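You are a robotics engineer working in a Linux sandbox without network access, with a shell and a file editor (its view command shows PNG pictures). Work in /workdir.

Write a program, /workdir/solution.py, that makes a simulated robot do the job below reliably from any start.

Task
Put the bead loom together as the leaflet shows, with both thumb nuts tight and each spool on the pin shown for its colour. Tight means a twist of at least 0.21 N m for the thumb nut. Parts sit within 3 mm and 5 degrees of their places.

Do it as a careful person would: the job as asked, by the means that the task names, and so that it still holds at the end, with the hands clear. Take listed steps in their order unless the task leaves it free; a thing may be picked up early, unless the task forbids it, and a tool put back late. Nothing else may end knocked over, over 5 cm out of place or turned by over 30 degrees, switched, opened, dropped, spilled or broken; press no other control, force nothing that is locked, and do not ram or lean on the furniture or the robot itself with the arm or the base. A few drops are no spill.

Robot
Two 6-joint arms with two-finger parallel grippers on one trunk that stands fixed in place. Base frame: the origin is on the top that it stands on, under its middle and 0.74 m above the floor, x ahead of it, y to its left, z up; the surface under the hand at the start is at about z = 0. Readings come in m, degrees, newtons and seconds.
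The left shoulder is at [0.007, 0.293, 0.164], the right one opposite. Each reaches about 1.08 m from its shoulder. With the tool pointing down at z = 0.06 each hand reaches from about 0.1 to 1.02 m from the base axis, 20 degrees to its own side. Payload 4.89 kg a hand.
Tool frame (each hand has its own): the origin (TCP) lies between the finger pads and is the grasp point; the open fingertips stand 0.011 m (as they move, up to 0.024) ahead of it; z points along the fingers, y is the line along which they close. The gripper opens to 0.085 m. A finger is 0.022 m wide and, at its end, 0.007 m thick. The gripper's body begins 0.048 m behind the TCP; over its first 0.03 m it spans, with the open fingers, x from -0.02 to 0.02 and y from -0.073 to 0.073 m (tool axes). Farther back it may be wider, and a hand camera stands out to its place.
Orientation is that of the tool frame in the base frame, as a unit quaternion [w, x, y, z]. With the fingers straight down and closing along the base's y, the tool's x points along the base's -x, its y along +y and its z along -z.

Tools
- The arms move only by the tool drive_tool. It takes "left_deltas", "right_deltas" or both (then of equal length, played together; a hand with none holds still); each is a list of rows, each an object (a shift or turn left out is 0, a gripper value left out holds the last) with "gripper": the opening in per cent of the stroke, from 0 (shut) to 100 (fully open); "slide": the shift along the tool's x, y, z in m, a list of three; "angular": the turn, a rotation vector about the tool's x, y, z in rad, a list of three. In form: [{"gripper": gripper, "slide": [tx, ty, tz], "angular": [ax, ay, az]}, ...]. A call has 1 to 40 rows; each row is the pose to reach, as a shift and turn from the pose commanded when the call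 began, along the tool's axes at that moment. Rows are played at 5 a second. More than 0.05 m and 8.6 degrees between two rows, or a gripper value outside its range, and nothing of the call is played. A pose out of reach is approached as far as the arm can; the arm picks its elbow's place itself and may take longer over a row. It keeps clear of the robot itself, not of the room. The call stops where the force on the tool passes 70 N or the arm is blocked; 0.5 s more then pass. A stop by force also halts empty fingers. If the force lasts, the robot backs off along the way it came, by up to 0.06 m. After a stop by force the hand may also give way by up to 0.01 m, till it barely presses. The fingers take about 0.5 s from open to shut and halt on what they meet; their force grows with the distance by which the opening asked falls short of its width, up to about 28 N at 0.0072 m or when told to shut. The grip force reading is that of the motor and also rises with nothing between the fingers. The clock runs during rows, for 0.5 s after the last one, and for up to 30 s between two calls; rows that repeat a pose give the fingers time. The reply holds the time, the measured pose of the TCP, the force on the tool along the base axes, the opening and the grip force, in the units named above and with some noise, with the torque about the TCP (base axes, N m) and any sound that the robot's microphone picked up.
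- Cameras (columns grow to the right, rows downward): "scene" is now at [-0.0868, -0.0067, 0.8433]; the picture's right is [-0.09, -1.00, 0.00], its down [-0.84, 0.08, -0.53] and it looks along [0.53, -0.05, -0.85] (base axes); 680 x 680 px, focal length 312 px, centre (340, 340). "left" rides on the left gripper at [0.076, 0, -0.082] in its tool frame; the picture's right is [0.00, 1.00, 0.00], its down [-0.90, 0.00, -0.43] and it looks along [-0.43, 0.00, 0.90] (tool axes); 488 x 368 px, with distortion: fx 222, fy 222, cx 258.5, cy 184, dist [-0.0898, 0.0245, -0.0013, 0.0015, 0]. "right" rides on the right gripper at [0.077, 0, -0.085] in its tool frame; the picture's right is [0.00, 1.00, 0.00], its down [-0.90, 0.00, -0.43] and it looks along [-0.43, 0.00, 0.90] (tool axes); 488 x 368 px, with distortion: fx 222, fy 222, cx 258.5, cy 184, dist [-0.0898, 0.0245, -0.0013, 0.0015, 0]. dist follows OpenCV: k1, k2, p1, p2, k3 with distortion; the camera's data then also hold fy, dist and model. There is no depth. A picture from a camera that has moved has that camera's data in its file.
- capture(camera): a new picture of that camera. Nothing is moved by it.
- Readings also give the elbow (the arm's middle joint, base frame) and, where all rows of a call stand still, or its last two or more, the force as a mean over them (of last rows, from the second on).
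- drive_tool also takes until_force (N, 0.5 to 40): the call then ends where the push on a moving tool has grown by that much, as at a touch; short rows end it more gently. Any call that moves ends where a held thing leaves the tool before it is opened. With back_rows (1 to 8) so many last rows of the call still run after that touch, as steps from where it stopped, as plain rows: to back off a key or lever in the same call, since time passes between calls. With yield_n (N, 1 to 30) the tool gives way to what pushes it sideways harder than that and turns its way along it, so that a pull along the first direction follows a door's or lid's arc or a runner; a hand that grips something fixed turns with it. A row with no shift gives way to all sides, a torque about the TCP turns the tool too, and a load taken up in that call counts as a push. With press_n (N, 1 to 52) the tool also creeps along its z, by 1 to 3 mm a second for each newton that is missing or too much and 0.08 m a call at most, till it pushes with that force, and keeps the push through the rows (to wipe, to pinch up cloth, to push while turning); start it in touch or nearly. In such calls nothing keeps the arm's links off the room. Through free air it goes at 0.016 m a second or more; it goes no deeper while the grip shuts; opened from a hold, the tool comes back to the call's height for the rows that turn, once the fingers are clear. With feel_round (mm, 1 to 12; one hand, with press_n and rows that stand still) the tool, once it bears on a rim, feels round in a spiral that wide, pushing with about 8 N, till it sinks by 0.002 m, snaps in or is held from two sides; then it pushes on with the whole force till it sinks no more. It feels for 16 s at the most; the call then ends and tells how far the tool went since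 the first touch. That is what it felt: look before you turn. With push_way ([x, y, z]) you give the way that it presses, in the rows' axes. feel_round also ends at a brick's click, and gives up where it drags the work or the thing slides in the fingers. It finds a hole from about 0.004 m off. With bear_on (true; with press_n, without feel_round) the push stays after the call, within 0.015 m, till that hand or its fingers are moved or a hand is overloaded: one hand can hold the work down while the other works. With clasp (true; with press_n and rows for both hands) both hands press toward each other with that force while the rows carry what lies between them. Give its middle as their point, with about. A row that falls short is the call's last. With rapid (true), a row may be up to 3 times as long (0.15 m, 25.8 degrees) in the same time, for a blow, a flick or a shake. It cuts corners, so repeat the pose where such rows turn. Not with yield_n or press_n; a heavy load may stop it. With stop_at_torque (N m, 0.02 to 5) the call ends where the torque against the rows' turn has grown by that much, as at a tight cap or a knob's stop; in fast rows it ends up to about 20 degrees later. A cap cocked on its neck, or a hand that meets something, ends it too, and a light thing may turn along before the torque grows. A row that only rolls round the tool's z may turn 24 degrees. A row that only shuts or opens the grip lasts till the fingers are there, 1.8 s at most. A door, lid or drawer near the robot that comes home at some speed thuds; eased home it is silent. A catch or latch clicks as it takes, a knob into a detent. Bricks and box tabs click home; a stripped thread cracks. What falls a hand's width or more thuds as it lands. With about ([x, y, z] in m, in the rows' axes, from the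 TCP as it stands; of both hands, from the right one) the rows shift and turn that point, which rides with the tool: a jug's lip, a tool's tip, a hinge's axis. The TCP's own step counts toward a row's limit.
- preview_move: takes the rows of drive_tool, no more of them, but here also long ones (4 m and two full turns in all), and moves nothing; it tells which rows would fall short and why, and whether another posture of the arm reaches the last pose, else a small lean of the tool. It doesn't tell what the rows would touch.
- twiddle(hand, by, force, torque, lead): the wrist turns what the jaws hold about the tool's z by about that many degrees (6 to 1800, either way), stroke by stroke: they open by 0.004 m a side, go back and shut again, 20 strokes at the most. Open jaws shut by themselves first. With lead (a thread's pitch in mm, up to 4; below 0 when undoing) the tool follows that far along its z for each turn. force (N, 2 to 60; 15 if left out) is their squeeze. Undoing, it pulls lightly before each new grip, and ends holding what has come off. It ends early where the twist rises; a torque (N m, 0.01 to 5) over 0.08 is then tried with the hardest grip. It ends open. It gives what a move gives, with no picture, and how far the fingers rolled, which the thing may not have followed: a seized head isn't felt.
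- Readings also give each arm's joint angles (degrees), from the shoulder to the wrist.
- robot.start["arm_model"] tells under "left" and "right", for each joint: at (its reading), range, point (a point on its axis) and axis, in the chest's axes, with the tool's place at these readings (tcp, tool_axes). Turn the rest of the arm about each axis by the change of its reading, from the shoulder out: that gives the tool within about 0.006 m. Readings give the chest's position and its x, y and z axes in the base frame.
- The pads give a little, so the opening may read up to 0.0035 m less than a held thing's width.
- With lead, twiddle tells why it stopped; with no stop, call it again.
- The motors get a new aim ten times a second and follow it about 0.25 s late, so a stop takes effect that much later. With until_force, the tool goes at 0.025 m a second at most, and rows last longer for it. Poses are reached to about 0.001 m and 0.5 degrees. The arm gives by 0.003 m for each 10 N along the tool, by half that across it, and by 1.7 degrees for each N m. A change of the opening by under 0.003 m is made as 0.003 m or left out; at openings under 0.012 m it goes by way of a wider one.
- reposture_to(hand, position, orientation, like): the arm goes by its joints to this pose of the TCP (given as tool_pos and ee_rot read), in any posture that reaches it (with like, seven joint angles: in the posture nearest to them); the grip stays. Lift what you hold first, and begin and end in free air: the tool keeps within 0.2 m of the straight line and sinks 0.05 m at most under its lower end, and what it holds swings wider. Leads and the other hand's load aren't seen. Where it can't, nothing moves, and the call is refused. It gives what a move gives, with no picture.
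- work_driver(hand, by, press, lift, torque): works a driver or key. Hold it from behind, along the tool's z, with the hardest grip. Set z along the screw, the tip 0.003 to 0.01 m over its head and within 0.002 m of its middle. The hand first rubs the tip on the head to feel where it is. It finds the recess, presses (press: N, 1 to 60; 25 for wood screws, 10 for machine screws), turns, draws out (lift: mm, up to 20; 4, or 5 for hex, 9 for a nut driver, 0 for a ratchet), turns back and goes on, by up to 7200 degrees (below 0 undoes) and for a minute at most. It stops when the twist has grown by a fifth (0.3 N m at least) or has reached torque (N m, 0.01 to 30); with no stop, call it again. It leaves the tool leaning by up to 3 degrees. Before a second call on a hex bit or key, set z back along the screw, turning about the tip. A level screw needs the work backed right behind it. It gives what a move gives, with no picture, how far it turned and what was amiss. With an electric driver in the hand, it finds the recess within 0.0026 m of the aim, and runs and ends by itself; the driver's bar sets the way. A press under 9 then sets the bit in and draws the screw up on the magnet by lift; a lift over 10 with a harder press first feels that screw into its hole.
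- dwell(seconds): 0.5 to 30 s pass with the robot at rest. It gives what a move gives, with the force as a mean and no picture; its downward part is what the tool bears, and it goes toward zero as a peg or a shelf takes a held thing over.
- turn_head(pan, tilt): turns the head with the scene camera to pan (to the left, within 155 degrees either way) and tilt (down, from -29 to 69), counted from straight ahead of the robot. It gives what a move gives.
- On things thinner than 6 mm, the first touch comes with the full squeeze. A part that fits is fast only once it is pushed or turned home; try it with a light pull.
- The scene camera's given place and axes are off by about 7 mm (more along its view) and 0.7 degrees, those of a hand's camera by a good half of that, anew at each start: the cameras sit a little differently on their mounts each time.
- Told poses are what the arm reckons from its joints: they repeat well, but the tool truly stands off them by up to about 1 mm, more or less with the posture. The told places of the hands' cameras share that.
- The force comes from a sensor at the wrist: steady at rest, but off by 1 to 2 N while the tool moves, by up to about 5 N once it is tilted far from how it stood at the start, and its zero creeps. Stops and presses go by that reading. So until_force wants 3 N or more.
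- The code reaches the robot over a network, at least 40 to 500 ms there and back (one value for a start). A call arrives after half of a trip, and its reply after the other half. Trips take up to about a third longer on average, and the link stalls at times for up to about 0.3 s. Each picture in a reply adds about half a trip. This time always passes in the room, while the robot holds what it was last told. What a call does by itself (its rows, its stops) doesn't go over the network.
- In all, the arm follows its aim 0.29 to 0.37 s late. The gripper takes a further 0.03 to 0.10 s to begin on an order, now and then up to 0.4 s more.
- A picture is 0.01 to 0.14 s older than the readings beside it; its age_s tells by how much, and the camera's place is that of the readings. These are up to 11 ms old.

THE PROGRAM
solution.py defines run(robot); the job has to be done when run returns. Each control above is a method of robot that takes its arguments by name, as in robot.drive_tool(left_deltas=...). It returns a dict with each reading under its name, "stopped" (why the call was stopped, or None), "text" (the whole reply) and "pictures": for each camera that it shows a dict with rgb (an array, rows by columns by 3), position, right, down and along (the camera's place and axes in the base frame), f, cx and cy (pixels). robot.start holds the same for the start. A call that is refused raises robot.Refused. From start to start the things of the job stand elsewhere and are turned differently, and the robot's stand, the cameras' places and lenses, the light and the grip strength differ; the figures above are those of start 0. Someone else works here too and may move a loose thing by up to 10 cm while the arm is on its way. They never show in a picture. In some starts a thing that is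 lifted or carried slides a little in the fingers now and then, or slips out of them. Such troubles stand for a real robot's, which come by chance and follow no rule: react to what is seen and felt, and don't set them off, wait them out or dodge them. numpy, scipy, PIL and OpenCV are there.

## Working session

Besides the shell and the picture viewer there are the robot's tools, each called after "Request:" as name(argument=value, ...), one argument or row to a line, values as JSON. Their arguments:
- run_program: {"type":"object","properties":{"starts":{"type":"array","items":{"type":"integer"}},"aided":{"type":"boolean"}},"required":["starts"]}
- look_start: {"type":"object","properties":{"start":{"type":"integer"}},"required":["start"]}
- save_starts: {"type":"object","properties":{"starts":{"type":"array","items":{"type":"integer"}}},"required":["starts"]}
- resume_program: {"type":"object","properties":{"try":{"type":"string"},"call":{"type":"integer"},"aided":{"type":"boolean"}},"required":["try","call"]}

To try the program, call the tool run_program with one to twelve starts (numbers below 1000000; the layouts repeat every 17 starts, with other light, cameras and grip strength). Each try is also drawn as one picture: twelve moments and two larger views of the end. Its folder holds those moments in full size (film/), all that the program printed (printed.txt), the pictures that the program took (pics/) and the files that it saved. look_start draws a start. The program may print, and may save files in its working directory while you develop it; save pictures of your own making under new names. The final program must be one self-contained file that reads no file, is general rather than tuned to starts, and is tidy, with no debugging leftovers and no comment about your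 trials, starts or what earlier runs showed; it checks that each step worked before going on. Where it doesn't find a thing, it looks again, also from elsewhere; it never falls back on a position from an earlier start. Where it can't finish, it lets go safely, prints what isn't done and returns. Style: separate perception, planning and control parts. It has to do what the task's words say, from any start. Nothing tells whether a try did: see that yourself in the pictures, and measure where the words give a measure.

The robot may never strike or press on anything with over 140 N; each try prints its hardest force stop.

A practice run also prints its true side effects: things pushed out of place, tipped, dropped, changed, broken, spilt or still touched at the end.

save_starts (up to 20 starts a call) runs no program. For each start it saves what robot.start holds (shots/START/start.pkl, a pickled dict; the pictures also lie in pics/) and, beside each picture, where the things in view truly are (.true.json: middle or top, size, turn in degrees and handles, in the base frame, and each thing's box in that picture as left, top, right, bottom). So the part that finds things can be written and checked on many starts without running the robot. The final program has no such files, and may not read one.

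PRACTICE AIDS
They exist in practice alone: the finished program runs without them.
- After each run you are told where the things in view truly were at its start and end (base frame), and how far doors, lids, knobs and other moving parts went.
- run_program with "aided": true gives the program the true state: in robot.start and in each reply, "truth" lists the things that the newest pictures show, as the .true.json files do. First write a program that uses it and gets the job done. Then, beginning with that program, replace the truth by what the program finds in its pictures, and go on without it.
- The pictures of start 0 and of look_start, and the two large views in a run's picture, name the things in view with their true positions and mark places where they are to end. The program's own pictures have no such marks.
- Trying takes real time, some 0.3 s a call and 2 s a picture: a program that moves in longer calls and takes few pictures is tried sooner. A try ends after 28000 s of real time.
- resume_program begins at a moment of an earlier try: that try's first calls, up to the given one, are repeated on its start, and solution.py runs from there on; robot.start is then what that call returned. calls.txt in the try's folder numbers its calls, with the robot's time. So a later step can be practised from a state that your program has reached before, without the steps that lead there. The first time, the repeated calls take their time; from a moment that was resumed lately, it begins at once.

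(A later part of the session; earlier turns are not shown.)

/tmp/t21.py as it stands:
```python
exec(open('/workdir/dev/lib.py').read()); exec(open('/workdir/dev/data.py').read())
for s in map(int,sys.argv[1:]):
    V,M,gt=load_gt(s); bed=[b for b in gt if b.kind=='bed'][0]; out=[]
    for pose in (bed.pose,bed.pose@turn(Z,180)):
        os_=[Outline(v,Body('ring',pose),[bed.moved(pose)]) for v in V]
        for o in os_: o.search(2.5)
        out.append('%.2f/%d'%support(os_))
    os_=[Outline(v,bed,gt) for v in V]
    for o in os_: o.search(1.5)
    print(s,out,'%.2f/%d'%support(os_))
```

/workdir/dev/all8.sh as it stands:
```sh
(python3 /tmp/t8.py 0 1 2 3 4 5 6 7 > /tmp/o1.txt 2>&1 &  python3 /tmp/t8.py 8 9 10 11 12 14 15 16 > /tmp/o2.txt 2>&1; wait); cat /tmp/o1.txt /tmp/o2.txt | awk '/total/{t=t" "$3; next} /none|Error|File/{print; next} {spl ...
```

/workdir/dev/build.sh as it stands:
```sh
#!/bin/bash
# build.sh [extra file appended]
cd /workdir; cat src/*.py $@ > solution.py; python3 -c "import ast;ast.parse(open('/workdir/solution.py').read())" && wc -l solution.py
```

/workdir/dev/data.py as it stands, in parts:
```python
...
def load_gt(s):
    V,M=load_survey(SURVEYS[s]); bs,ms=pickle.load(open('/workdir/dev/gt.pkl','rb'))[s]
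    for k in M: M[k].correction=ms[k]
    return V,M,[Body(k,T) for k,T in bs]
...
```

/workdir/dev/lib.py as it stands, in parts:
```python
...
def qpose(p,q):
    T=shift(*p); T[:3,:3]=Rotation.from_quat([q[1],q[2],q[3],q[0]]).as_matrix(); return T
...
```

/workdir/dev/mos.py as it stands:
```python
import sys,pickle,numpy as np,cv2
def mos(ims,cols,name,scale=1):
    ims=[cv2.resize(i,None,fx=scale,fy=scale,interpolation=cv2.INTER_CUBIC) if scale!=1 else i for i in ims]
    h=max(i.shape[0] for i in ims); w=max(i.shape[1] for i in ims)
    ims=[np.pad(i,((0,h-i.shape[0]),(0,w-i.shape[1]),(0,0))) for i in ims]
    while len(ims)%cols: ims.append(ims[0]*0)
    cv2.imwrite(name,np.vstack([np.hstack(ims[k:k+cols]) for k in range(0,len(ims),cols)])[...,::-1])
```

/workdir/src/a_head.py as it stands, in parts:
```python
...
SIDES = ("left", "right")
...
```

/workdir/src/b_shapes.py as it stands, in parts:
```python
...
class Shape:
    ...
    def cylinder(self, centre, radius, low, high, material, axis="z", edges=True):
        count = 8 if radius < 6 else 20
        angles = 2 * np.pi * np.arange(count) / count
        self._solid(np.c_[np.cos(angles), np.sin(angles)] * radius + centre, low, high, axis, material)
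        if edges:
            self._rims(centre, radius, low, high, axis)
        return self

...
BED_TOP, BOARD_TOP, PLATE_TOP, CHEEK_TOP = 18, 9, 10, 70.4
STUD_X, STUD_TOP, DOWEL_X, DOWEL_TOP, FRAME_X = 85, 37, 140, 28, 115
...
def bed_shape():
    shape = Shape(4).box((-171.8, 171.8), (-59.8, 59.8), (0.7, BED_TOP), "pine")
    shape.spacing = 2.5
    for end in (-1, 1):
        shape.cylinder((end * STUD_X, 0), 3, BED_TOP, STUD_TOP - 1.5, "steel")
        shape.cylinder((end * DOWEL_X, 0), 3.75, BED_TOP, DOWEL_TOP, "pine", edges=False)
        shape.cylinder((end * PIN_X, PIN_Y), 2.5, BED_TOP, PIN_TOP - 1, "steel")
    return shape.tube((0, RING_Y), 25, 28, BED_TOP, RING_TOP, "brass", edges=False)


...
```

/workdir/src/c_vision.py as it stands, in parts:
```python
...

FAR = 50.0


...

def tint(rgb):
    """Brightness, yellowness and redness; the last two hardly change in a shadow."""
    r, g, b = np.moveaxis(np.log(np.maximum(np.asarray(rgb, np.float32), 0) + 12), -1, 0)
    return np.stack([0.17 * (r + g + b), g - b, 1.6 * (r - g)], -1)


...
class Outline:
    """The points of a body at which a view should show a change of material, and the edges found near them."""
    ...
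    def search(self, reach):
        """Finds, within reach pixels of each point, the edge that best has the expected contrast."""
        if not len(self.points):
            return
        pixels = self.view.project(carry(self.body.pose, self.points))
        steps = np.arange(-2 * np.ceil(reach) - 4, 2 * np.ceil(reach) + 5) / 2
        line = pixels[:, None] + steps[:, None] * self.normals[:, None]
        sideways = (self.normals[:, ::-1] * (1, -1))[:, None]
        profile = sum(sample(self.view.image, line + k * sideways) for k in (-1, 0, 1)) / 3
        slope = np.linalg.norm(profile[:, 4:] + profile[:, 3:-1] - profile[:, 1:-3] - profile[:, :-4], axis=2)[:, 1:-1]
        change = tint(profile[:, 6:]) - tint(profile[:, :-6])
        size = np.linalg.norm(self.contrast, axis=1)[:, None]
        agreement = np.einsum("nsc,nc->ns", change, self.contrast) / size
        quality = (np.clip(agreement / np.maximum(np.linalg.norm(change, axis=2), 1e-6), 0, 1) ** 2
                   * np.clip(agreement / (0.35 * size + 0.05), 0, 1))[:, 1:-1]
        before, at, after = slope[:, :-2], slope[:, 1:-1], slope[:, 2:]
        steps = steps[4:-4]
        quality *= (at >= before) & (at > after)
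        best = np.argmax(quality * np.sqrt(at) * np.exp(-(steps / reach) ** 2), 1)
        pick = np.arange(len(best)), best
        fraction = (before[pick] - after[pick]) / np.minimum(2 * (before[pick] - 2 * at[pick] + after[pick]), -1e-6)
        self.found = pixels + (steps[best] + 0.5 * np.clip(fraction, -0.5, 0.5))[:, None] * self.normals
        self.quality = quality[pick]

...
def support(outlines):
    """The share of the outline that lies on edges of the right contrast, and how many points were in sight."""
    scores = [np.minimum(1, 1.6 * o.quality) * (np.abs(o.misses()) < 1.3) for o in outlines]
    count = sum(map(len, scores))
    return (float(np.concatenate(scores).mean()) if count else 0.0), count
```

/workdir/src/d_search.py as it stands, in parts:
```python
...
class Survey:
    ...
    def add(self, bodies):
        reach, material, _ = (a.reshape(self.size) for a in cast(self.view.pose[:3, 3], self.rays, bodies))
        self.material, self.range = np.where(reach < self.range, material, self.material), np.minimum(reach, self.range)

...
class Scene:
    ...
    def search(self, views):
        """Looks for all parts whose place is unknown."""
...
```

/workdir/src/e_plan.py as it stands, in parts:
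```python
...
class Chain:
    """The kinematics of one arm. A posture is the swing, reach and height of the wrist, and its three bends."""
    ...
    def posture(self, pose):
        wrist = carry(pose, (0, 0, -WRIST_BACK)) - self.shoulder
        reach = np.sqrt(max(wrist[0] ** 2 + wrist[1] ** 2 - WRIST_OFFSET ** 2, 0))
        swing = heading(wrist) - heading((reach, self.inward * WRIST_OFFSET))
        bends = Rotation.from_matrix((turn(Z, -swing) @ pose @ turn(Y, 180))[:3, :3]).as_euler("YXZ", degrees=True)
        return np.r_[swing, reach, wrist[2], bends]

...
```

View /tmp/a.png

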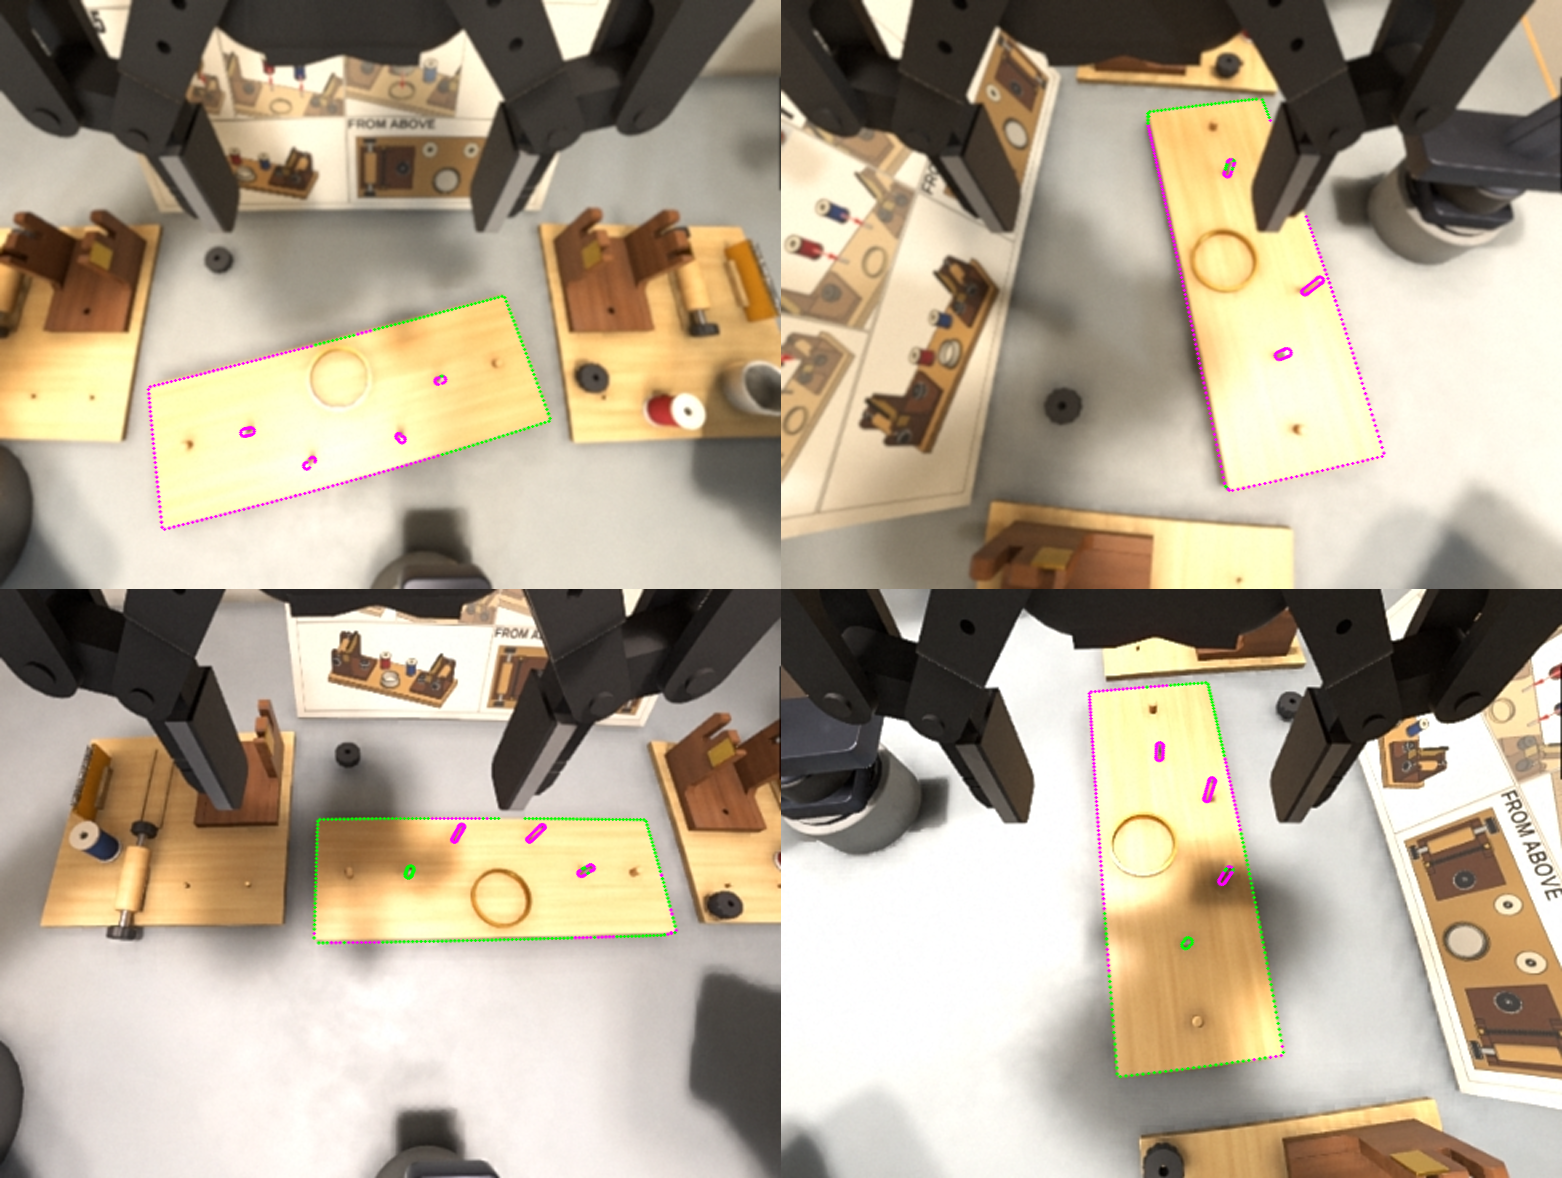

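```bash
cd /workdir; cat > /tmp/t23.py <<'E'
exec(open('/workdir/dev/looks.py').read()); exec(open('/workdir/dev/data.py').read())
for s in (4,8,0,1,3,14,16):
    V,M,gt=load_gt(s)
    for i in (1,9):
        im=V[i].image
        print(s,i,[np.histogram(im[...,c],bins=[200,210,220,230,235,240,245,250,253,256])[0]//100 for c in range(3)])
E
python3 /tmp/t23.py
```

```text
4 1 [array([ 70,  79, 110,  43,  30,  38,  38,  33, 348]), array([ 83, 115, 124,  39,  38,  48,  38,  15, 158]), array([133,  57,  77,  35,   5,   1,   0,   0,   0])]
4 9 [array([136,  62,  94,  37,  57, 114,  42,   1,   0]), array([163, 143,  92,  20,  10,   3,   1,   0,   0]), array([47, 16,  3,  0,  3,  0,  0,  0,  0])]
8 1 [array([ 94,  81,  94,  60,  55,  61,  75,  72, 357]), array([ 88,  95, 123,  67,  84, 122, 129,  33,  65]), array([ 82,  92, 105,  65,  98, 114,  44,   6,   2])]
8 9 [array([110, 118, 114,  36,  29,  29,  41,  41, 533]), array([ 69,  90, 106,  36,  32,  30,  48,  43, 455]), array([ 99, 103,  72,  24,  29,  51,  64,  52, 263])]
0 1 [array([107, 119, 155,  55,  30,  22,  22,  25, 137]), array([156, 176,  84,  29,  14,   4,   1,   0,   3]), array([174,  40,   5,   0,   0,   0,   0,   1,   0])]
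0 9 [array([126, 140, 130,  55,  30,  14,  17,  26, 109]), array([145, 190, 147,  36,  25,  13,   6,   2,   3]), array([128, 103,  30,   2,   0,   0,   0,   0,   0])]
1 1 [array([ 66, 175,   0,   0,   0,   0,   0,   0,   0]), array([9, 0, 0, 0, 0, 0, 0, 0, 0]), array([0, 0, 0, 0, 0, 0, 0, 0, 0])]
1 9 [array([205, 143,  26,   7,  13,  32,  47,  26,  63]), array([130,  35,  26,   6,   5,   3,   0,   0,   0]), array([12,  0,  0,  0,  0,  0,  0,  0,  0])]
3 1 [array([ 97,  84, 101,  57,  55,  60,  80,  59, 403]), array([ 90, 119, 131,  73,  80,  94,  75,  32,  90]), array([131, 124, 149,  62,  44,  27,  12,   1,   0])]
3 9 [array([103, 180, 203,  29,  21,  15,  11,  23, 126]), array([207, 238,  56,  19,  31,   9,   0,   0,   0]), array([199,  62,   1,   0,   0,   0,   0,   0,   0])]
14 1 [array([ 57,  87, 103,  53,  71, 110, 139,  36,  92]), array([ 82, 123, 112,  67,  74,  95,  69,   8,  13]), array([ 60, 102,  76,  45,  69,  78,  15,   0,   2])]
14 9 [array([66, 99, 98,  0,  0,  0,  0,  0,  0]), array([69, 20,  0,  0,  0,  0,  0,  0,  0]), array([1, 0, 0, 0, 0, 0, 0, 0, 0])]
16 1 [array([ 99,  71, 143,  67,  30,  22,  28,  14, 128]), array([ 96, 159,  44,   4,   2,   2,   1,   0,   0]), array([116,   3,   0,   0,   0,   0,   0,   0,   0])]
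16 9 [array([122,  57,  23,  19,  53,  13,  22,   8, 119]), array([106,  73,  28,   2,   1,   0,   0,   0,   0]), array([1, 0, 0, 0, 0, 0, 0, 0, 0])]
```

```bash
cd /workdir; python3 - <<'E'
def sub(f,a,b,n=1):
    s=open(f).read(); assert s.count(a)>=1,(f,a); open(f,'w').write(s.replace(a,b) if n==0 else s.replace(a,b,n))
B,C,D,E,F,G=['src/'+x for x in('b_shapes.py','c_vision.py','d_search.py','e_plan.py','f_control.py','g_job.py')]
sub(C,'''    r, g, b = np.moveaxis(np.log(np.maximum(np.asarray(rgb, np.float32), 0) + 12), -1, 0)
    return np.stack([0.17 * (r + g + b), g - b, 1.6 * (r - g)], -1)
''','''    return logarithm(rgb) @ TO_TINT
''')
sub(C,'''def tint(rgb):''','''def logarithm(rgb):
    return np.log(np.maximum(np.asarray(rgb, np.float32), 0) + 12)


def tint(rgb):''')
sub(C,'FAR = 50.0\n','FAR, BLOWN_OUT = 50.0, 240\nTO_TINT = np.array([[0.17, 0, 1.6], [0.17, 1, -1.6], [0.17, -1, 0]], np.float32)\n')
sub(C,'''        change = tint(profile[:, 6:]) - tint(profile[:, :-6])
        size = np.linalg.norm(self.contrast, axis=1)[:, None]
''','''        seen = logarithm(profile[:, 6:]) - logarithm(profile[:, :-6])
        expected = (self.contrast @ np.linalg.inv(TO_TINT))[:, None]
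        change = np.where(profile[:, 6:] > BLOWN_OUT, np.maximum(seen, expected), seen)
        change = np.where(profile[:, :-6] > BLOWN_OUT, np.minimum(change, expected), change) @ TO_TINT
        size = np.linalg.norm(self.contrast, axis=1)[:, None]
''')
sub(C,'''                   * np.clip(agreement / (0.35 * size + 0.05), 0, 1))[:, 1:-1]''','''                   * np.clip(np.minimum(agreement / (0.35 * size + 0.05), np.linalg.norm(seen, axis=2) / 0.15), 0, 1))[:, 1:-1]''')
sub(B,'''    shape.spacing = 2.5
    for end in (-1, 1):
        shape.cylinder((end * STUD_X, 0), 3, BED_TOP, STUD_TOP - 1.5, "steel")''','''    for end in (-1, 1):
        shape.cylinder((end * STUD_X, 0), 3, BED_TOP, STUD_TOP - 1.5, "steel", edges=False)''')
sub(B,'''PIN_TOP - 1, "steel")''','''PIN_TOP - 1, "steel", edges=False)''')
s=open('dev/t8.py').read().replace("b.info,","'%.2f/%d'%support([(o.search(1.5),o)[1] for o in (Outline(v,b,K) for v in V)]),")
open('dev/t8.py','w').write(s); open('/tmp/t8.py','w').write(s)
E
python3 /tmp/t21.py 0 1 2 3 4 5 6 7 8 9 10 11 12 14 15 16; time bash /tmp/all8.sh; cat /tmp/o1.txt /tmp/o2.txt | awk '!/total/{split($4,a,"/"); k=$2; if(!(k in m)||a[1]<m[k])m[k]=a[1]; s[k]+=a[1]; n[k]++} END{for(k in m)print k,m[k],s[k]/n[k]}'
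```

```text
0 ['0.75/551', '0.05/849'] 0.84/1603
1 ['0.59/548', '0.06/544'] 0.82/1364
2 ['0.77/569', '0.08/595'] 0.79/1478
3 ['0.79/563', '0.05/798'] 0.86/1554
4 ['0.60/696', '0.07/535'] 0.72/1119
5 ['0.95/771', '0.08/784'] 0.85/1461
6 ['0.79/522', '0.06/613'] 0.76/1469
7 ['0.61/532', '0.06/538'] 0.81/1253
8 ['0.74/624', '0.04/842'] 0.81/1564
9 ['0.86/641', '0.07/823'] 0.81/1549
10 ['0.98/874', '0.07/803'] 0.87/1467
11 ['0.59/537', '0.06/572'] 0.80/1633
12 ['0.95/573', '0.06/534'] 0.82/1516
14 ['0.70/619', '0.05/717'] 0.78/1484
15 ['0.76/670', '0.07/724'] 0.79/1506
16 ['0.60/556', '0.04/585'] 0.83/1571
5 roller 2.1/1 0.65/401 12.4s
5 comb 4.6/2/-1 0.67/469 3.2s
7 comb 3.1/2/1 0.74/700 0.9s
10 roller 2.8/1 0.73/275 10.0s
10 comb 5.2/2/0 0.67/268 1.6s
12 nut 2.9/122 0.83/366 6.8s
15 comb 2.2/1/0 0.74/503 1.5s
16 dish 2.5/1 0.97/386 1.2s
 49s 43s 44s 58s 47s 49s 45s 39s 47s 41s 43s 45s 49s 69s 45s 45s
dish 0.83 0.9625
nut 0.75 0.889375
red 0.85 0.9275
comb 0.57 0.7025
roller 0.61 0.713125
frame 0.71 0.823438
blue 0.67 0.8925
real	6m24.922s
user	10m5.328s
sys	0m1.883s
```

```bash
cd /workdir; dev/build.sh dev/trace.py
```

```text
1889 solution.py
```

Request:
run_program(
  starts=[1,5,0],
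  aided=true,
)

```text
start 1: the program ran to its end; ended at 188 s after 123 calls; force stops 0; side effects: none; picture: runs/011_start1/film.png
truly, at the start (base frame, m): loom bed middle [0.222, -0.025, 0.024], turned -82.0 degrees; end frame middle [0.335, 0.222, 0.044], turned 0.0 degrees; warp roller middle [0.335, 0.314, 0.021], turned -90.0 degrees; spring comb middle [0.335, 0.38, 0.025], turned -90.0 degrees; thread spool middle [0.243, 0.338, 0.027], turned -112.0 degrees; end frame middle [0.335, -0.292, 0.044], turned 0.0 degrees; warp roller middle [0.335, -0.384, 0.021], turned -90.0 degrees; spring comb middle [0.335, -0.45, 0.025], turned -90.0 degrees; thread spool middle [0.25, -0.321, 0.027], turned -50.0 degrees; bead dish middle [0.229, -0.422, 0.019], turned -90.0 degrees; thumb nut middle [0.251, 0.201, 0.017], turned 166.0 degrees; thumb nut middle [0.202, -0.264, 0.017], turned 121.0 degrees; leaflet middle [0.525, -0.035, 0.133], turned -90.0 degrees; parts board middle [0.295, -0.36, 0.009], turned -90.0 degrees; parts board middle [0.295, 0.29, 0.009], turned -90.0 degrees
truly, at the end (base frame, m): loom bed middle [0.222, -0.026, 0.024], turned -82.0 degrees; end frame middle [0.206, 0.088, 0.053], turned 98.0 degrees; warp roller middle [0.335, 0.314, 0.021], turned -90.0 degrees; spring comb middle [0.335, 0.38, 0.025], turned -90.0 degrees; thread spool middle [0.243, 0.338, 0.027], turned -112.0 degrees; end frame middle [0.238, -0.139, 0.053], turned -82.0 degrees; warp roller middle [0.335, -0.384, 0.021], turned -90.0 degrees; spring comb middle [0.335, -0.45, 0.025], turned -90.0 degrees; thread spool middle [0.25, -0.321, 0.027], turned -50.0 degrees; bead dish middle [0.229, -0.422, 0.019], turned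 -90.0 degrees; thumb nut middle [0.211, 0.058, 0.042], turned 69.0 degrees; thumb nut middle [0.202, -0.264, 0.017], turned 121.0 degrees; parts board middle [0.295, -0.36, 0.009], turned -90.0 degrees; parts board middle [0.295, 0.29, 0.009], turned -90.0 degrees; leaflet middle [0.525, -0.035, 0.133], turned -90.0 degrees
Not done: left thumb nut, right thumb nut, left roller, right roller, left comb, right comb, red spool, blue spool, bead dish

start 5: the program ran to its end; ended at 226 s after 112 calls; force stops 0; side effects: none; picture: runs/011_start5/film.png
truly, at the start (base frame, m): loom bed middle [0.33, -0.045, 0.024], turned -86.0 degrees; end frame middle [0.445, 0.226, 0.044], turned 56.0 degrees; warp roller middle [0.342, 0.302, 0.021], turned -12.0 degrees; spring comb middle [0.435, 0.38, 0.025], turned -90.0 degrees; thread spool middle [0.476, 0.115, 0.018], turned -26.0 degrees; end frame middle [0.435, -0.292, 0.044], turned 0.0 degrees; warp roller middle [0.435, -0.384, 0.021], turned -90.0 degrees; spring comb middle [0.435, -0.45, 0.025], turned -90.0 degrees; thread spool middle [0.347, -0.356, 0.027], turned 86.0 degrees; bead dish middle [0.329, -0.422, 0.019], turned -90.0 degrees; thumb nut middle [0.342, 0.201, 0.017], turned 135.0 degrees; thumb nut middle [0.306, -0.279, 0.017], turned 86.0 degrees; leaflet middle [0.62, -0.035, 0.133], turned -90.0 degrees; parts board middle [0.395, 0.29, 0.009], turned -90.0 degrees; parts board middle [0.395, -0.36, 0.009], turned -90.0 degrees
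truly, at the end (base frame, m): loom bed middle [0.332, -0.043, 0.024], turned -87.0 degrees; end frame middle [0.325, 0.072, 0.053], turned 94.0 degrees; warp roller middle [0.344, 0.302, 0.021], turned -12.0 degrees; spring comb middle [0.435, 0.38, 0.025], turned -90.0 degrees; thread spool middle [0.476, 0.115, 0.018], turned -26.0 degrees; end frame middle [0.338, -0.158, 0.053], turned -87.0 degrees; warp roller middle [0.435, -0.384, 0.021], turned -90.0 degrees; spring comb middle [0.435, -0.45, 0.025], turned -90.0 degrees; thread spool middle [0.347, -0.356, 0.027], turned 86.0 degrees; bead dish middle [0.329, -0.422, 0.019], turned -90.0 degrees; thumb nut middle [0.327, 0.042, 0.042], turned 49.0 degrees; thumb nut middle [0.306, -0.279, 0.017], turned 86.0 degrees; parts board middle [0.395, -0.36, 0.009], turned -90.0 degrees; parts board middle [0.395, 0.29, 0.009], turned -90.0 degrees
Not done: left thumb nut, right thumb nut, left roller, right roller, left comb, right comb, red spool, blue spool, bead dish

start 0: the program ran to its end; ended at 258 s after 162 calls; force stops 0; side effects: none; picture: runs/011_start0/film.png
truly, at the start (base frame, m): loom bed middle [0.289, -0.037, 0.024], turned -97.0 degrees; end frame middle [0.349, 0.228, 0.044], turned 87.0 degrees; warp roller middle [0.214, 0.333, 0.02], turned 92.0 degrees; spring comb middle [0.335, 0.38, 0.025], turned -90.0 degrees; thread spool middle [0.224, 0.284, 0.027], turned -96.0 degrees; end frame middle [0.335, -0.292, 0.044], turned 0.0 degrees; warp roller middle [0.335, -0.384, 0.021], turned -90.0 degrees; spring comb middle [0.335, -0.45, 0.025], turned -90.0 degrees; thumb nut middle [0.223, 0.205, 0.017], turned 90.0 degrees; thumb nut middle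 [0.255, -0.29, 0.017], turned 90.0 degrees; leaflet middle [0.52, -0.035, 0.133], turned -90.0 degrees; parts board middle [0.295, -0.36, 0.009], turned -90.0 degrees; leaflet middle [0.519, -0.365, 0.813], turned -90.0 degrees
truly, at the end (base frame, m): loom bed middle [0.292, -0.036, 0.024], turned -98.0 degrees; end frame middle [0.307, 0.077, 0.053], turned 82.0 degrees; warp roller middle [0.214, 0.335, 0.02], turned 92.0 degrees; spring comb middle [0.335, 0.38, 0.025], turned -90.0 degrees; thread spool middle [0.224, 0.284, 0.027], turned -96.0 degrees; end frame middle [0.277, -0.15, 0.053], turned -98.0 degrees; warp roller middle [0.335, -0.384, 0.021], turned -90.0 degrees; spring comb middle [0.335, -0.45, 0.025], turned -90.0 degrees; thread spool middle [0.223, -0.335, 0.027], turned -90.0 degrees; bead dish middle [0.213, -0.393, 0.019], turned -166.0 degrees; thumb nut middle [0.303, 0.048, 0.042], turned -8.0 degrees; thumb nut middle [0.255, -0.29, 0.017], turned 90.0 degrees; parts board middle [0.295, -0.36, 0.009], turned -90.0 degrees; parts board middle [0.295, 0.29, 0.009], turned -90.0 degrees; leaflet middle [0.52, -0.035, 0.133], turned -90.0 degrees; club t-shirt middle [0.241, 0.739, 0.04], its own corners (two of the hem, then the upper outer ends) [[0.23, 0.775, 0.006], [0.216, 0.751, 0.006], [0.26, 0.667, 0.005], [0.176, 0.842, 0.005]], the middle of its top edge [0.269, 0.796, 0.008], 19% lying open
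Not done: left thumb nut, right thumb nut, left roller, right roller, left comb, right comb, red spool, blue spool, bead dish
```

```bash
cd /workdir; for s in 1 5 0; do echo == $s; grep -v -e "play" -e " find " -e "grip " runs/011_start$s/trace.txt | cut -c1-330 | head -42; done
```

```text
== 1
  2     3 ## survey
 39    39 ## fill right end frame
 39    39   plan frame (335.3,-292.9,9.0 y0.1 t0.1) -> (237.9,-139.6,18.0 y-82.3 t0.1) cost 0.2 g0.0 take (342.3,-330.9,76.5 y-179.9 t0.1) put (201.2,-151.6,85.6 y97.7 t0.1) op 28/28 0.0s
 42    74    settle frame 0.71 293 [-0.22 0.27 0.10|0.0 -0.0 -0.2] (335.0,-292.6,9.1 y-0.1 t0.1) TRUE-est [-0.   0.6 -0.7] yaw 0.0 tilt 0
 49    86    sight frame ['0.73/242', '0.86/54'] load [0.70 -0.61 -4.87|-0.1 0.4 0.1] host [-0.00 -0.40 -0.09|-0.0 0.0 -0.1] TRUE-est [ 0.7  1.2 -2. ] yaw -82.0 tilt 0
 51    90    lower frame False off [-1.3   1.52] at [-1.11  1.24 19.29]
 52    95       FEEL  | stopped in row 2 (right hand): it sank and bears again, or is held from two sides; the commanded pose is now the measured one 
 52    95    felt at [-0.51 -0.36  1.09] F [0.8 0.4 0.6] op 11.9
 53    95    sight frame ['0.80/245'] load [-0.96 0.79 0.40|0.5 0.6 0.1] host None TRUE-est [-0.2  0.5 -2. ] yaw -82.0 tilt 0
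 56    99    settle frame 0.86 296 [-0.02 0.05 -0.07|-0.0 -0.0 0.1] (237.5,-139.2,19.3 y-82.1 t0.5) TRUE-est [-0.3  0.4 -1.9] yaw -82.0 tilt 0
 56    99 ## fill left end frame
 56    99   plan frame (335.5,221.8,8.9 y-0.2 t0.1) -> (206.8,88.3,17.6 y97.6 t0.1) cost 0.3 g0.0 take (342.3,183.8,76.4 y179.8 t0.1) put (243.5,100.3,85.1 y-82.4 t0.1) op 28/28 0.0s
 61   105    settle frame 0.16 269 [2.59 -2.82 0.00|0.0 -0.0 0.5] (338.1,219.0,8.9 y0.3 t0.1) TRUE-est [-1.  33.  -0.5] yaw 0.0 tilt 0
 61   105 MISHAP the frame is not where it was
 61   105 ## recover
 70   116    glance frame 0.18 752 (335.5,221.8,8.9 y-0.2 t0.1)
 70   116    glance roller 0.48 382 (335.8,313.9,20.4 y89.8 t0.0)
 70   116 ## fill left end frame
 70   116   plan frame (338.3,251.8,8.4 y-0.0 t0.0) -> (207.1,87.7,17.6 y97.6 t0.1) cost 0.3 g0.0 take (345.3,213.7,75.9 y180.0 t0.0) put (243.8,99.7,85.1 y-82.4 t0.1) op 28/28 0.0s
 73   122    settle frame 0.78 296 [0.38 -0.22 0.10|0.0 -0.0 0.3] (338.7,251.5,8.5 y0.3 t0.0) TRUE-est [-1.7  0.5 -0.1] yaw 0.0 tilt 0
 80   135    sight frame ['0.61/253', '0.93/62'] load [-1.42 -0.63 -4.90|-0.0 0.8 0.1] host [-0.00 0.22 -0.04|0.0 0.0 -0.2] TRUE-est [-1.   0.3 -0.6] yaw 97.0 tilt 1
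 82   138    lower frame False off [-0.17 -1.99] at [-0.08 -2.47 18.88]
 83   150       FEEL  | stopped in row 2 (left hand): it sank and bears again, or is held from two sides; the commanded pose is now the measured one 
 83   150    felt at [1.52 1.23 0.88] F [-0.8  1.   1.1] op 11.9
 84   150    sight frame ['0.69/243'] load [-0.64 0.22 0.10|0.5 0.6 -0.1] host None TRUE-est [-1.3 -0.2 -1.1] yaw 97.0 tilt 0
 87   153    settle frame 0.73 301 [-0.42 0.39 -0.00|-0.0 -0.0 0.2] (208.7,88.6,18.5 y97.1 t0.4) TRUE-est [-0.9  0.2 -1.1] yaw 97.0 tilt 0
 87   153 ## fill left thumb nut
 87   153   plan nut (251.9,200.9,9.0 y-0.0 t0.0) -> (211.6,58.0,33.6 y-82.6 t0.1) cost 0.0 g0.0 take (251.9,200.9,39.0 y-165.0 t0.0) put (211.6,58.1,63.6 y97.4 t0.1) op 44/44 0.1s
 90   157    settle nut 0.96 59 [-0.22 -0.47 -0.01|0.0 0.0 -0.1] (251.8,200.4,9.0 y14.9 t0.0) TRUE-est [-0.8  0.6 -0. ] yaw 166.0 tilt 0
 97   171    sight nut ['0.59/32', '0.92/49'] load [0.71 -0.01 -0.10|-0.0 0.1 -0.0] host [-0.61 0.45 0.14|0.0 0.0 -0.1] TRUE-est [-0.6  0.6  0.6] yaw 69.0 tilt 1
 99   175    lower nut True off [-0.92 -1.78] at [-0.84 -1.63 -0.26]
102   178    settle nut 0.85 59 [-0.84 0.62 -0.00|-0.0 0.0 -0.0] (211.9,58.0,33.5 y-82.5 t0.3) TRUE-est [-0.8  0.   0.5] yaw 69.0 tilt 0
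102   178 ## spin_down
103   178    PREVIEW left hand would fall short: row 7 (row 7: joint 6 at its end (1 is at the shoulder); short by 0.002 m and 19.0 degrees; another posture of the arm reaches the last pose)
103   178 MISHAP the left arm finds no way
103   178 ## recover
103   178 ## fill left thumb nut
103   178 ## spin_down
104   178    PREVIEW left hand would fall short: row 7 (row 7: joint 6 at its end (1 is at the shoulder); short by 0.002 m and 19.0 degrees; another posture of the arm reaches the last pose)
104   178 MISHAP the left arm finds no way
104   178 ## recover
104   178 ## fill left thumb nut
== 5
  2     4 ## survey
 39    56 ## fill right end frame
 39    56   plan frame (435.5,-292.3,8.6 y-0.1 t0.0) -> (338.3,-159.5,17.8 y-85.7 t0.1) cost 0.2 g0.0 take (442.4,-330.3,76.1 y179.9 t0.0) put (301.0,-169.3,85.4 y94.3 t0.1) op 28/28 0.0s
 42    92    settle frame 0.65 387 [-0.53 0.76 0.11|0.0 -0.0 0.1] (434.9,-291.5,8.7 y-0.1 t0.1) TRUE-est [ 0.1 -0.4 -0.3] yaw 0.0 tilt 0
 49   107    sight frame ['0.80/287', '0.82/56'] load [0.11 -0.40 0.55|-0.0 0.5 0.2] host [-0.00 0.80 -0.05|-0.0 0.0 0.0] TRUE-est [-0.6 -0.  -1.1] yaw -86.0 tilt 1
 51   114    lower frame False off [-1.3   1.52] at [-1.41  1.18  9.98]
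 52   133       FEEL  | None ["130.9, 90.8, 109.9]\nright_elbow: [-0.0119, -0.445, 0.5819]\nright joints allow a turn about the tool's z of: [60.0, -280.0]\nthe right tool went since the first touch: [-0.0001, -0.0009, -0.0011]\nchest position: [-0.0, -0.0, 0.164]\nchest axes: [[1.0, 0.0, 0.0001], [0.0, 1.0, 0.0], [-0.0001, 0.0,
 52   133    felt at [-1.11  0.48 -0.02] F [ 1.7 -0.3  6. ] op 12.1
 53   133    sight frame ['0.83/283'] load [-0.37 -0.16 0.25|-0.1 0.6 -0.1] host None TRUE-est [-0.2 -0.1 -1. ] yaw -86.0 tilt 0
 56   138    settle frame 0.76 354 [-0.17 -0.41 -0.04|-0.0 -0.0 0.2] (338.0,-158.5,18.3 y-85.4 t0.7) TRUE-est [ 0.2 -0.2 -0.9] yaw -86.0 tilt 0
 56   138 ## fill left end frame
 56   138   plan frame (444.3,226.1,8.5 y56.1 t0.0) -> (321.8,69.9,17.8 y94.3 t0.1) cost 0.3 g0.0 take (479.7,210.7,76.1 y-123.9 t0.0) put (359.3,79.7,85.2 y-85.7 t0.1) op 28/28 0.1s
 61   146    settle frame 0.71 294 [-0.30 0.67 0.08|0.0 -0.0 0.1] (443.6,226.2,8.6 y56.2 t0.0) TRUE-est [ 1.4 -0.2 -0.2] yaw 56.0 tilt 0
 68   161    sight frame ['0.59/242', '0.78/61'] load [-0.04 0.70 0.08|0.0 -0.1 0.3] host [0.00 0.43 -0.03|0.0 -0.0 -0.5] TRUE-est [ 1.2 -0.4 -0. ] yaw 94.0 tilt 0
 70   166    lower frame False off [-1.99  0.2 ] at [-2.39  0.29 17.95]
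 71   172       FEEL  | stopped in row 2 (left hand): it sank and bears again, or is held from two sides; the commanded pose is now the measured one 
 71   172    felt at [-1.79  0.79  0.05] F [-0.1  0.2  0.6] op 11.6
 72   172    sight frame ['0.60/243'] load [-0.18 -0.01 -0.08|-0.0 -0.1 -0.0] host None TRUE-est [ 1.6  0.4 -0.4] yaw 94.0 tilt 0
 75   177    settle frame 0.66 295 [-0.11 -0.37 -0.01|-0.0 -0.0 0.0] (321.6,70.7,17.8 y94.0 t0.4) TRUE-est [ 1.2  0.5 -0.4] yaw 94.0 tilt 0
 75   177 ## fill left thumb nut
 75   177   plan nut (341.4,201.2,9.1 y-0.0 t0.0) -> (325.3,40.1,33.7 y-86.2 t0.1) cost 0.0 g0.0 take (341.4,201.2,39.0 y180.0 t0.0) put (325.3,40.1,63.7 y93.8 t0.1) op 44/44 0.0s
 78   182    settle nut 0.97 59 [-0.63 -0.28 -0.00|0.0 -0.0 -0.0] (340.8,200.9,9.1 y-0.0 t0.0) TRUE-est [ 1.2  0.1 -0.1] yaw 135.0 tilt 0
 85   199    sight nut ['0.66/28', '0.98/49'] load [0.81 -0.08 0.01|-0.0 0.1 0.0] host [-0.95 -1.11 -0.01|-0.0 -0.0 0.0] TRUE-est [0.8 0.2 0.1] yaw 49.0 tilt 0
 87   204    lower nut True off [1.92 0.55] at [1.9  0.92 0.62]
 90   208    settle nut 0.77 57 [0.69 0.60 -0.00|0.0 0.0 -0.0] (326.8,41.4,34.3 y-86.2 t0.5) TRUE-est [ 0.3  0.6 -0.3] yaw 49.0 tilt 0
 90   208 ## spin_down
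 91   208    PREVIEW left hand would fall short: row 7, 8 (row 7: joint 6 at its end (1 is at the shoulder); short by 0.002 m and 28.0 degrees; another posture of the arm reaches the last pose)
 91   208 MISHAP the left arm finds no way
 91   208 ## recover
 91   208 ## fill left thumb nut
 91   208 ## spin_down
 92   208    PREVIEW left hand would fall short: row 7, 8 (row 7: joint 6 at its end (1 is at the shoulder); short by 0.002 m and 28.0 degrees; another posture of the arm reaches the last pose)
 92   208 MISHAP the left arm finds no way
 92   208 ## recover
 92   208 ## fill left thumb nut
 92   208 ## spin_down
 93   208    PREVIEW left hand would fall short: row 7, 8 (row 7: joint 6 at its end (1 is at the shoulder); short by 0.002 m and 28.0 degrees; another posture of the arm reaches the last pose)
 93   208 MISHAP the left arm finds no way
 93   208 ## recover
 93   208 ## fill left thumb nut
 93   208 ## spin_down
 94   208    PREVIEW left hand would fall short: row 7, 8 (row 7: joint 6 at its end (1 is at the shoulder); short by 0.002 m and 28.0 degrees; another posture of the arm reaches the last pose)
== 0
  2     3 ## survey
 39    42 ## fill right end frame
 39    42   plan frame (335.5,-292.3,8.7 y0.1 t0.1) -> (275.7,-151.2,17.8 y-96.8 t0.1) cost 0.2 g0.0 take (342.5,-330.3,76.2 y-179.9 t0.1) put (237.2,-153.7,85.3 y83.2 t0.1) op 28/28 0.1s
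 42    76    settle frame 0.70 294 [0.07 0.73 0.10|0.0 -0.0 -0.3] (335.5,-291.6,8.8 y-0.2 t0.1) TRUE-est [-0.5 -0.4 -0.4] yaw 0.0 tilt 0
 49    89    sight frame ['0.71/239', '0.83/58'] load [0.16 -0.17 0.95|-0.2 0.1 0.1] host [-0.00 0.25 -0.05|-0.0 0.0 -0.0] TRUE-est [-0.   0.2 -1. ] yaw -97.0 tilt 0
 51    94    lower frame False off [-1.3   1.52] at [-1.28  1.65 18.91]
 52    99       FEEL  | stopped in row 2 (right hand): it sank and bears again, or is held from two sides; the commanded pose is now the measured one 
 52    99    felt at [-1.08  0.15  0.61] F [-0.4  0.2  0.3] op 11.7
 53    99    sight frame ['0.81/243'] load [-0.80 0.02 0.30|-0.1 0.8 -0.0] host None TRUE-est [-0.1  0.3 -1.3] yaw -97.0 tilt 0
 56   103    settle frame 0.86 293 [0.28 0.12 0.01|0.0 -0.0 0.0] (275.3,-151.4,18.8 y-97.0 t0.3) TRUE-est [-0.2  0.5 -1.4] yaw -97.0 tilt 0
 56   103 ## fill left end frame
 56   103   plan frame (350.0,228.1,8.6 y87.1 t0.0) -> (303.2,77.2,17.9 y83.2 t0.1) cost 0.2 g0.0 take (388.3,233.2,76.1 y87.1 t0.0) put (341.8,79.6,85.3 y83.2 t0.1) op 28/28 0.0s
 61   109    settle frame 0.16 204 [-0.95 -7.35 0.00|0.0 -0.0 0.5] (357.3,226.8,8.6 y87.6 t0.0) TRUE-est [-64.3  10.2  -0.2] yaw 87.0 tilt 0
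 61   109 MISHAP the frame is not where it was
 61   109 ## recover
 70   119    glance frame 0.06 721 (350.0,228.1,8.6 y87.1 t0.0)
 70   119 ## fill left end frame
 70   119 ## survey
105   163   plan frame (293.6,237.0,8.6 y86.9 t0.0) -> (302.5,77.2,17.8 y83.0 t0.1) cost 0.2 g0.0 take (331.9,241.9,76.1 y86.9 t0.0) put (341.1,79.5,85.2 y83.0 t0.1) op 28/28 0.0s
110   178    settle frame 0.75 213 [0.23 0.08 0.06|0.0 -0.0 0.1] (293.5,237.2,8.7 y87.0 t0.0) TRUE-est [-0.5 -0.2 -0.3] yaw 87.0 tilt 0
117   190    sight frame ['0.82/194', '0.92/61'] load [0.03 -0.42 0.10|-0.0 -0.0 -0.0] host [0.33 0.02 -0.03|0.0 -0.0 -0.1] TRUE-est [ 0.2  0.3 -1.6] yaw 83.0 tilt 0
119   194    lower frame False off [ 1.41 -1.42] at [ 1.56 -1.35 18.78]
120   199       FEEL  | stopped in row 2 (left hand): it sank and bears again, or is held from two sides; the commanded pose is now the measured one 
120   199    felt at [ 1.76 -0.65  1.08] F [-0.8  0.2  1.3] op 12.0
121   199    sight frame ['0.82/194'] load [-0.39 -0.28 -0.31|-0.2 0.3 0.1] host None TRUE-est [-0.4  0.4 -1.3] yaw 82.0 tilt 0
124   203    settle frame 0.87 213 [0.33 -0.22 -0.01|-0.0 -0.0 0.3] (304.5,76.9,18.7 y82.7 t0.2) TRUE-est [-0.6  0.1 -1.3] yaw 82.0 tilt 0
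124   203 ## fill left thumb nut
124   203   plan nut (223.2,205.3,9.1 y0.0 t0.0) -> (299.0,47.1,33.7 y-97.0 t0.1) cost 0.1 g0.0 take (223.2,205.3,39.1 y-180.0 t0.0) put (299.0,47.1,63.7 y83.0 t0.1) op 44/44 0.0s
127   208    settle nut 0.95 59 [-0.15 -0.24 -0.00|-0.0 -0.0 -0.0] (223.0,205.0,9.1 y0.0 t0.0) TRUE-est [-0.  -0.  -0.1] yaw 90.0 tilt 0
134   222    sight nut ['0.56/32', '0.96/53'] load [0.11 0.14 -0.07|0.0 0.1 -0.0] host [-0.68 1.03 0.11|0.0 0.0 -0.3] TRUE-est [-0.4  0.4 -0.3] yaw -7.0 tilt 1
136   226    lower nut False off [ 1.96 -0.4 ] at [ 1.96 -0.54  2.  ]
137   244       FEEL  | None [": [-0.1458, -0.3439, 0.5281]\nleft joints allow a turn about the tool's z of: [110.0, -230.0]\nthe left tool went since the first touch: [0.0005, 0.0003, -0.002]\nchest position: [0.0001, 0.0002, 0.1641]\nchest axes: [[1.0, 0.0, 0.0001], [0.0, 1.0, 0.0], [-0.0001, 0.0, 1.0]]\nhead pan, tilt: [-5.2,
137   244    felt at [ 2.66 -0.14 -0.1 ] F [-0.3  4.3  5. ] op 28.1
138   244    sight nut ['0.80/32'] load [0.13 0.11 0.04|0.0 0.0 -0.0] host None TRUE-est [-0.4  0.6  0.2] yaw -8.0 tilt 0
141   247    settle nut 0.77 56 [-0.32 -0.37 -0.00|0.0 0.0 -0.0] (303.1,47.8,33.8 y-98.0 t0.5) TRUE-est [-0.1  0.2  0.2] yaw -8.0 tilt 0
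141   247 ## spin_down
142   247    PREVIEW left hand would fall short: row 7, 8 (row 7: joint 6 at its end (1 is at the shoulder); short by 0.001 m and 38.0 degrees; another posture of the arm reaches the last pose)
142   247 MISHAP the left arm finds no way
142   247 ## recover
142   247 ## fill left thumb nut
142   247 ## spin_down
143   247    PREVIEW left hand would fall short: row 7, 8 (row 7: joint 6 at its end (1 is at the shoulder); short by 0.001 m and 38.0 degrees; another posture of the arm reaches the last pose)
```

```bash
cd /workdir; cat > /tmp/t24.py <<'E'
exec(open('/workdir/dev/lib.py').read())
for s in sorted(int(x) for x in os.listdir('shots')):
    st=pickle.load(open(f'shots/{s}/start.pkl','rb'))
    out=[]
    for side in SIDES:
        m=st['arm_model'][side]; ch=Chain(np.add(st['chest position'],m['point'][0])); T=qpose(st[side+'_tool_pos'],st[side+'_ee_rot'])
        out.append((m['at'][5],m['range'][5],round(ch.posture(T)[5],1)))
    print(s,out)
print(m['range'],m['at'])
E
python3 /tmp/t24.py | cut -c1-200| tail -22; grep -e " find " -e glance -e '##' runs/011_start0/trace.txt | sed -n 12,24p; sed -n '/ 61 /,/ 70 /p' runs/011_start0/trace.txt | cut -c1-150 | head -20
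```

```text
0 [(90.01, [-170.0, 170.0], np.float64(22.6)), (89.98, [-170.0, 170.0], np.float64(26.4))]
1 [(90.02, [-170.0, 170.0], np.float64(29.7)), (89.99, [-170.0, 170.0], np.float64(24.0))]
2 [(90.04, [-170.0, 170.0], np.float64(19.0)), (89.85, [-170.0, 170.0], np.float64(3.3))]
3 [(89.96, [-170.0, 170.0], np.float64(16.0)), (90.12, [-170.0, 170.0], np.float64(12.4))]
4 [(90.1, [-170.0, 170.0], np.float64(2.8)), (90.0, [-170.0, 170.0], np.float64(-3.4))]
5 [(90.0, [-170.0, 170.0], np.float64(20.5)), (89.99, [-170.0, 170.0], np.float64(13.4))]
6 [(90.01, [-170.0, 170.0], np.float64(27.7)), (89.97, [-170.0, 170.0], np.float64(29.6))]
7 [(90.0, [-170.0, 170.0], np.float64(35.5)), (90.01, [-170.0, 170.0], np.float64(-0.5))]
8 [(89.96, [-170.0, 170.0], np.float64(35.4)), (90.01, [-170.0, 170.0], np.float64(94.0))]
9 [(90.0, [-170.0, 170.0], np.float64(14.7)), (89.98, [-170.0, 170.0], np.float64(3.3))]
10 [(90.01, [-170.0, 170.0], np.float64(32.1)), (90.0, [-170.0, 170.0], np.float64(27.6))]
11 [(89.99, [-170.0, 170.0], np.float64(31.8)), (89.95, [-170.0, 170.0], np.float64(31.2))]
12 [(89.99, [-170.0, 170.0], np.float64(33.0)), (90.15, [-170.0, 170.0], np.float64(17.5))]
13 [(90.07, [-170.0, 170.0], np.float64(28.6)), (89.98, [-170.0, 170.0], np.float64(23.8))]
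14 [(90.0, [-170.0, 170.0], np.float64(29.6)), (89.99, [-170.0, 170.0], np.float64(97.8))]
15 [(89.98, [-170.0, 170.0], np.float64(31.3)), (89.99, [-170.0, 170.0], np.float64(102.0))]
16 [(90.07, [-170.0, 170.0], np.float64(22.0)), (89.98, [-170.0, 170.0], np.float64(-1.3))]
[[-170.0, 170.0], [-95.0, 112.0], [0.0, 0.0], [2.0, 164.0], [-66.0, 273.0], [-170.0, 170.0], [-175.0, 175.0]] [1.3, -7.08, 0.0, 108.87, 101.77, 89.98, 1.26]
 39    42    find nut (223.3,205.3,9.1 y0.0 t0.0) (0.7630730308242527, 426)
 39    42 ## fill right end frame
 56   103 ## fill left end frame
 61   109 ## recover
 70   119    glance frame 0.06 721 (350.0,228.1,8.6 y87.1 t0.0)
 70   119    find frame None None
 70   119 ## fill left end frame
 70   119 ## survey
105   163    find frame (293.6,237.0,8.6 y86.9 t0.0) (0.782484127155103, 1609)
124   203 ## fill left thumb nut
141   247 ## spin_down
142   247 ## recover
142   247 ## fill left thumb nut
 61   109    settle frame 0.16 204 [-0.95 -7.35 0.00|0.0 -0.0 0.5] (357.3,226.8,8.6 y87.6 t0.0) TRUE-est [-64.3  10.2  -0.2] yaw 87.0 tilt 0
 61   109 MISHAP the frame is not where it was
 61   109 ## recover
 63   112       play l 4 {'rapid': True} (354.8,241.7,173.3 y70.2 t7.9) e [-0.08  0.28  0.17] F [-0.2  0.6  0.2] Tz -0.01 op 85.3 
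 66   115       play l 13 {'rapid': True} (336.1,228.0,173.6 y-180.0 t8.3) e [ 0.22 -0.11  0.47] F [0.2 0.2 0.3] Tz 0.01 op 85.3 
 69   119       play l 13 {'rapid': True} (354.8,214.7,173.6 y-69.9 t7.8) e [-0.08 -0.11  0.47] F [-0.3 -0.1  0.4] Tz -0.01 op 85.3 
 70   119    glance frame 0.06 721 (350.0,228.1,8.6 y87.1 t0.0)
```

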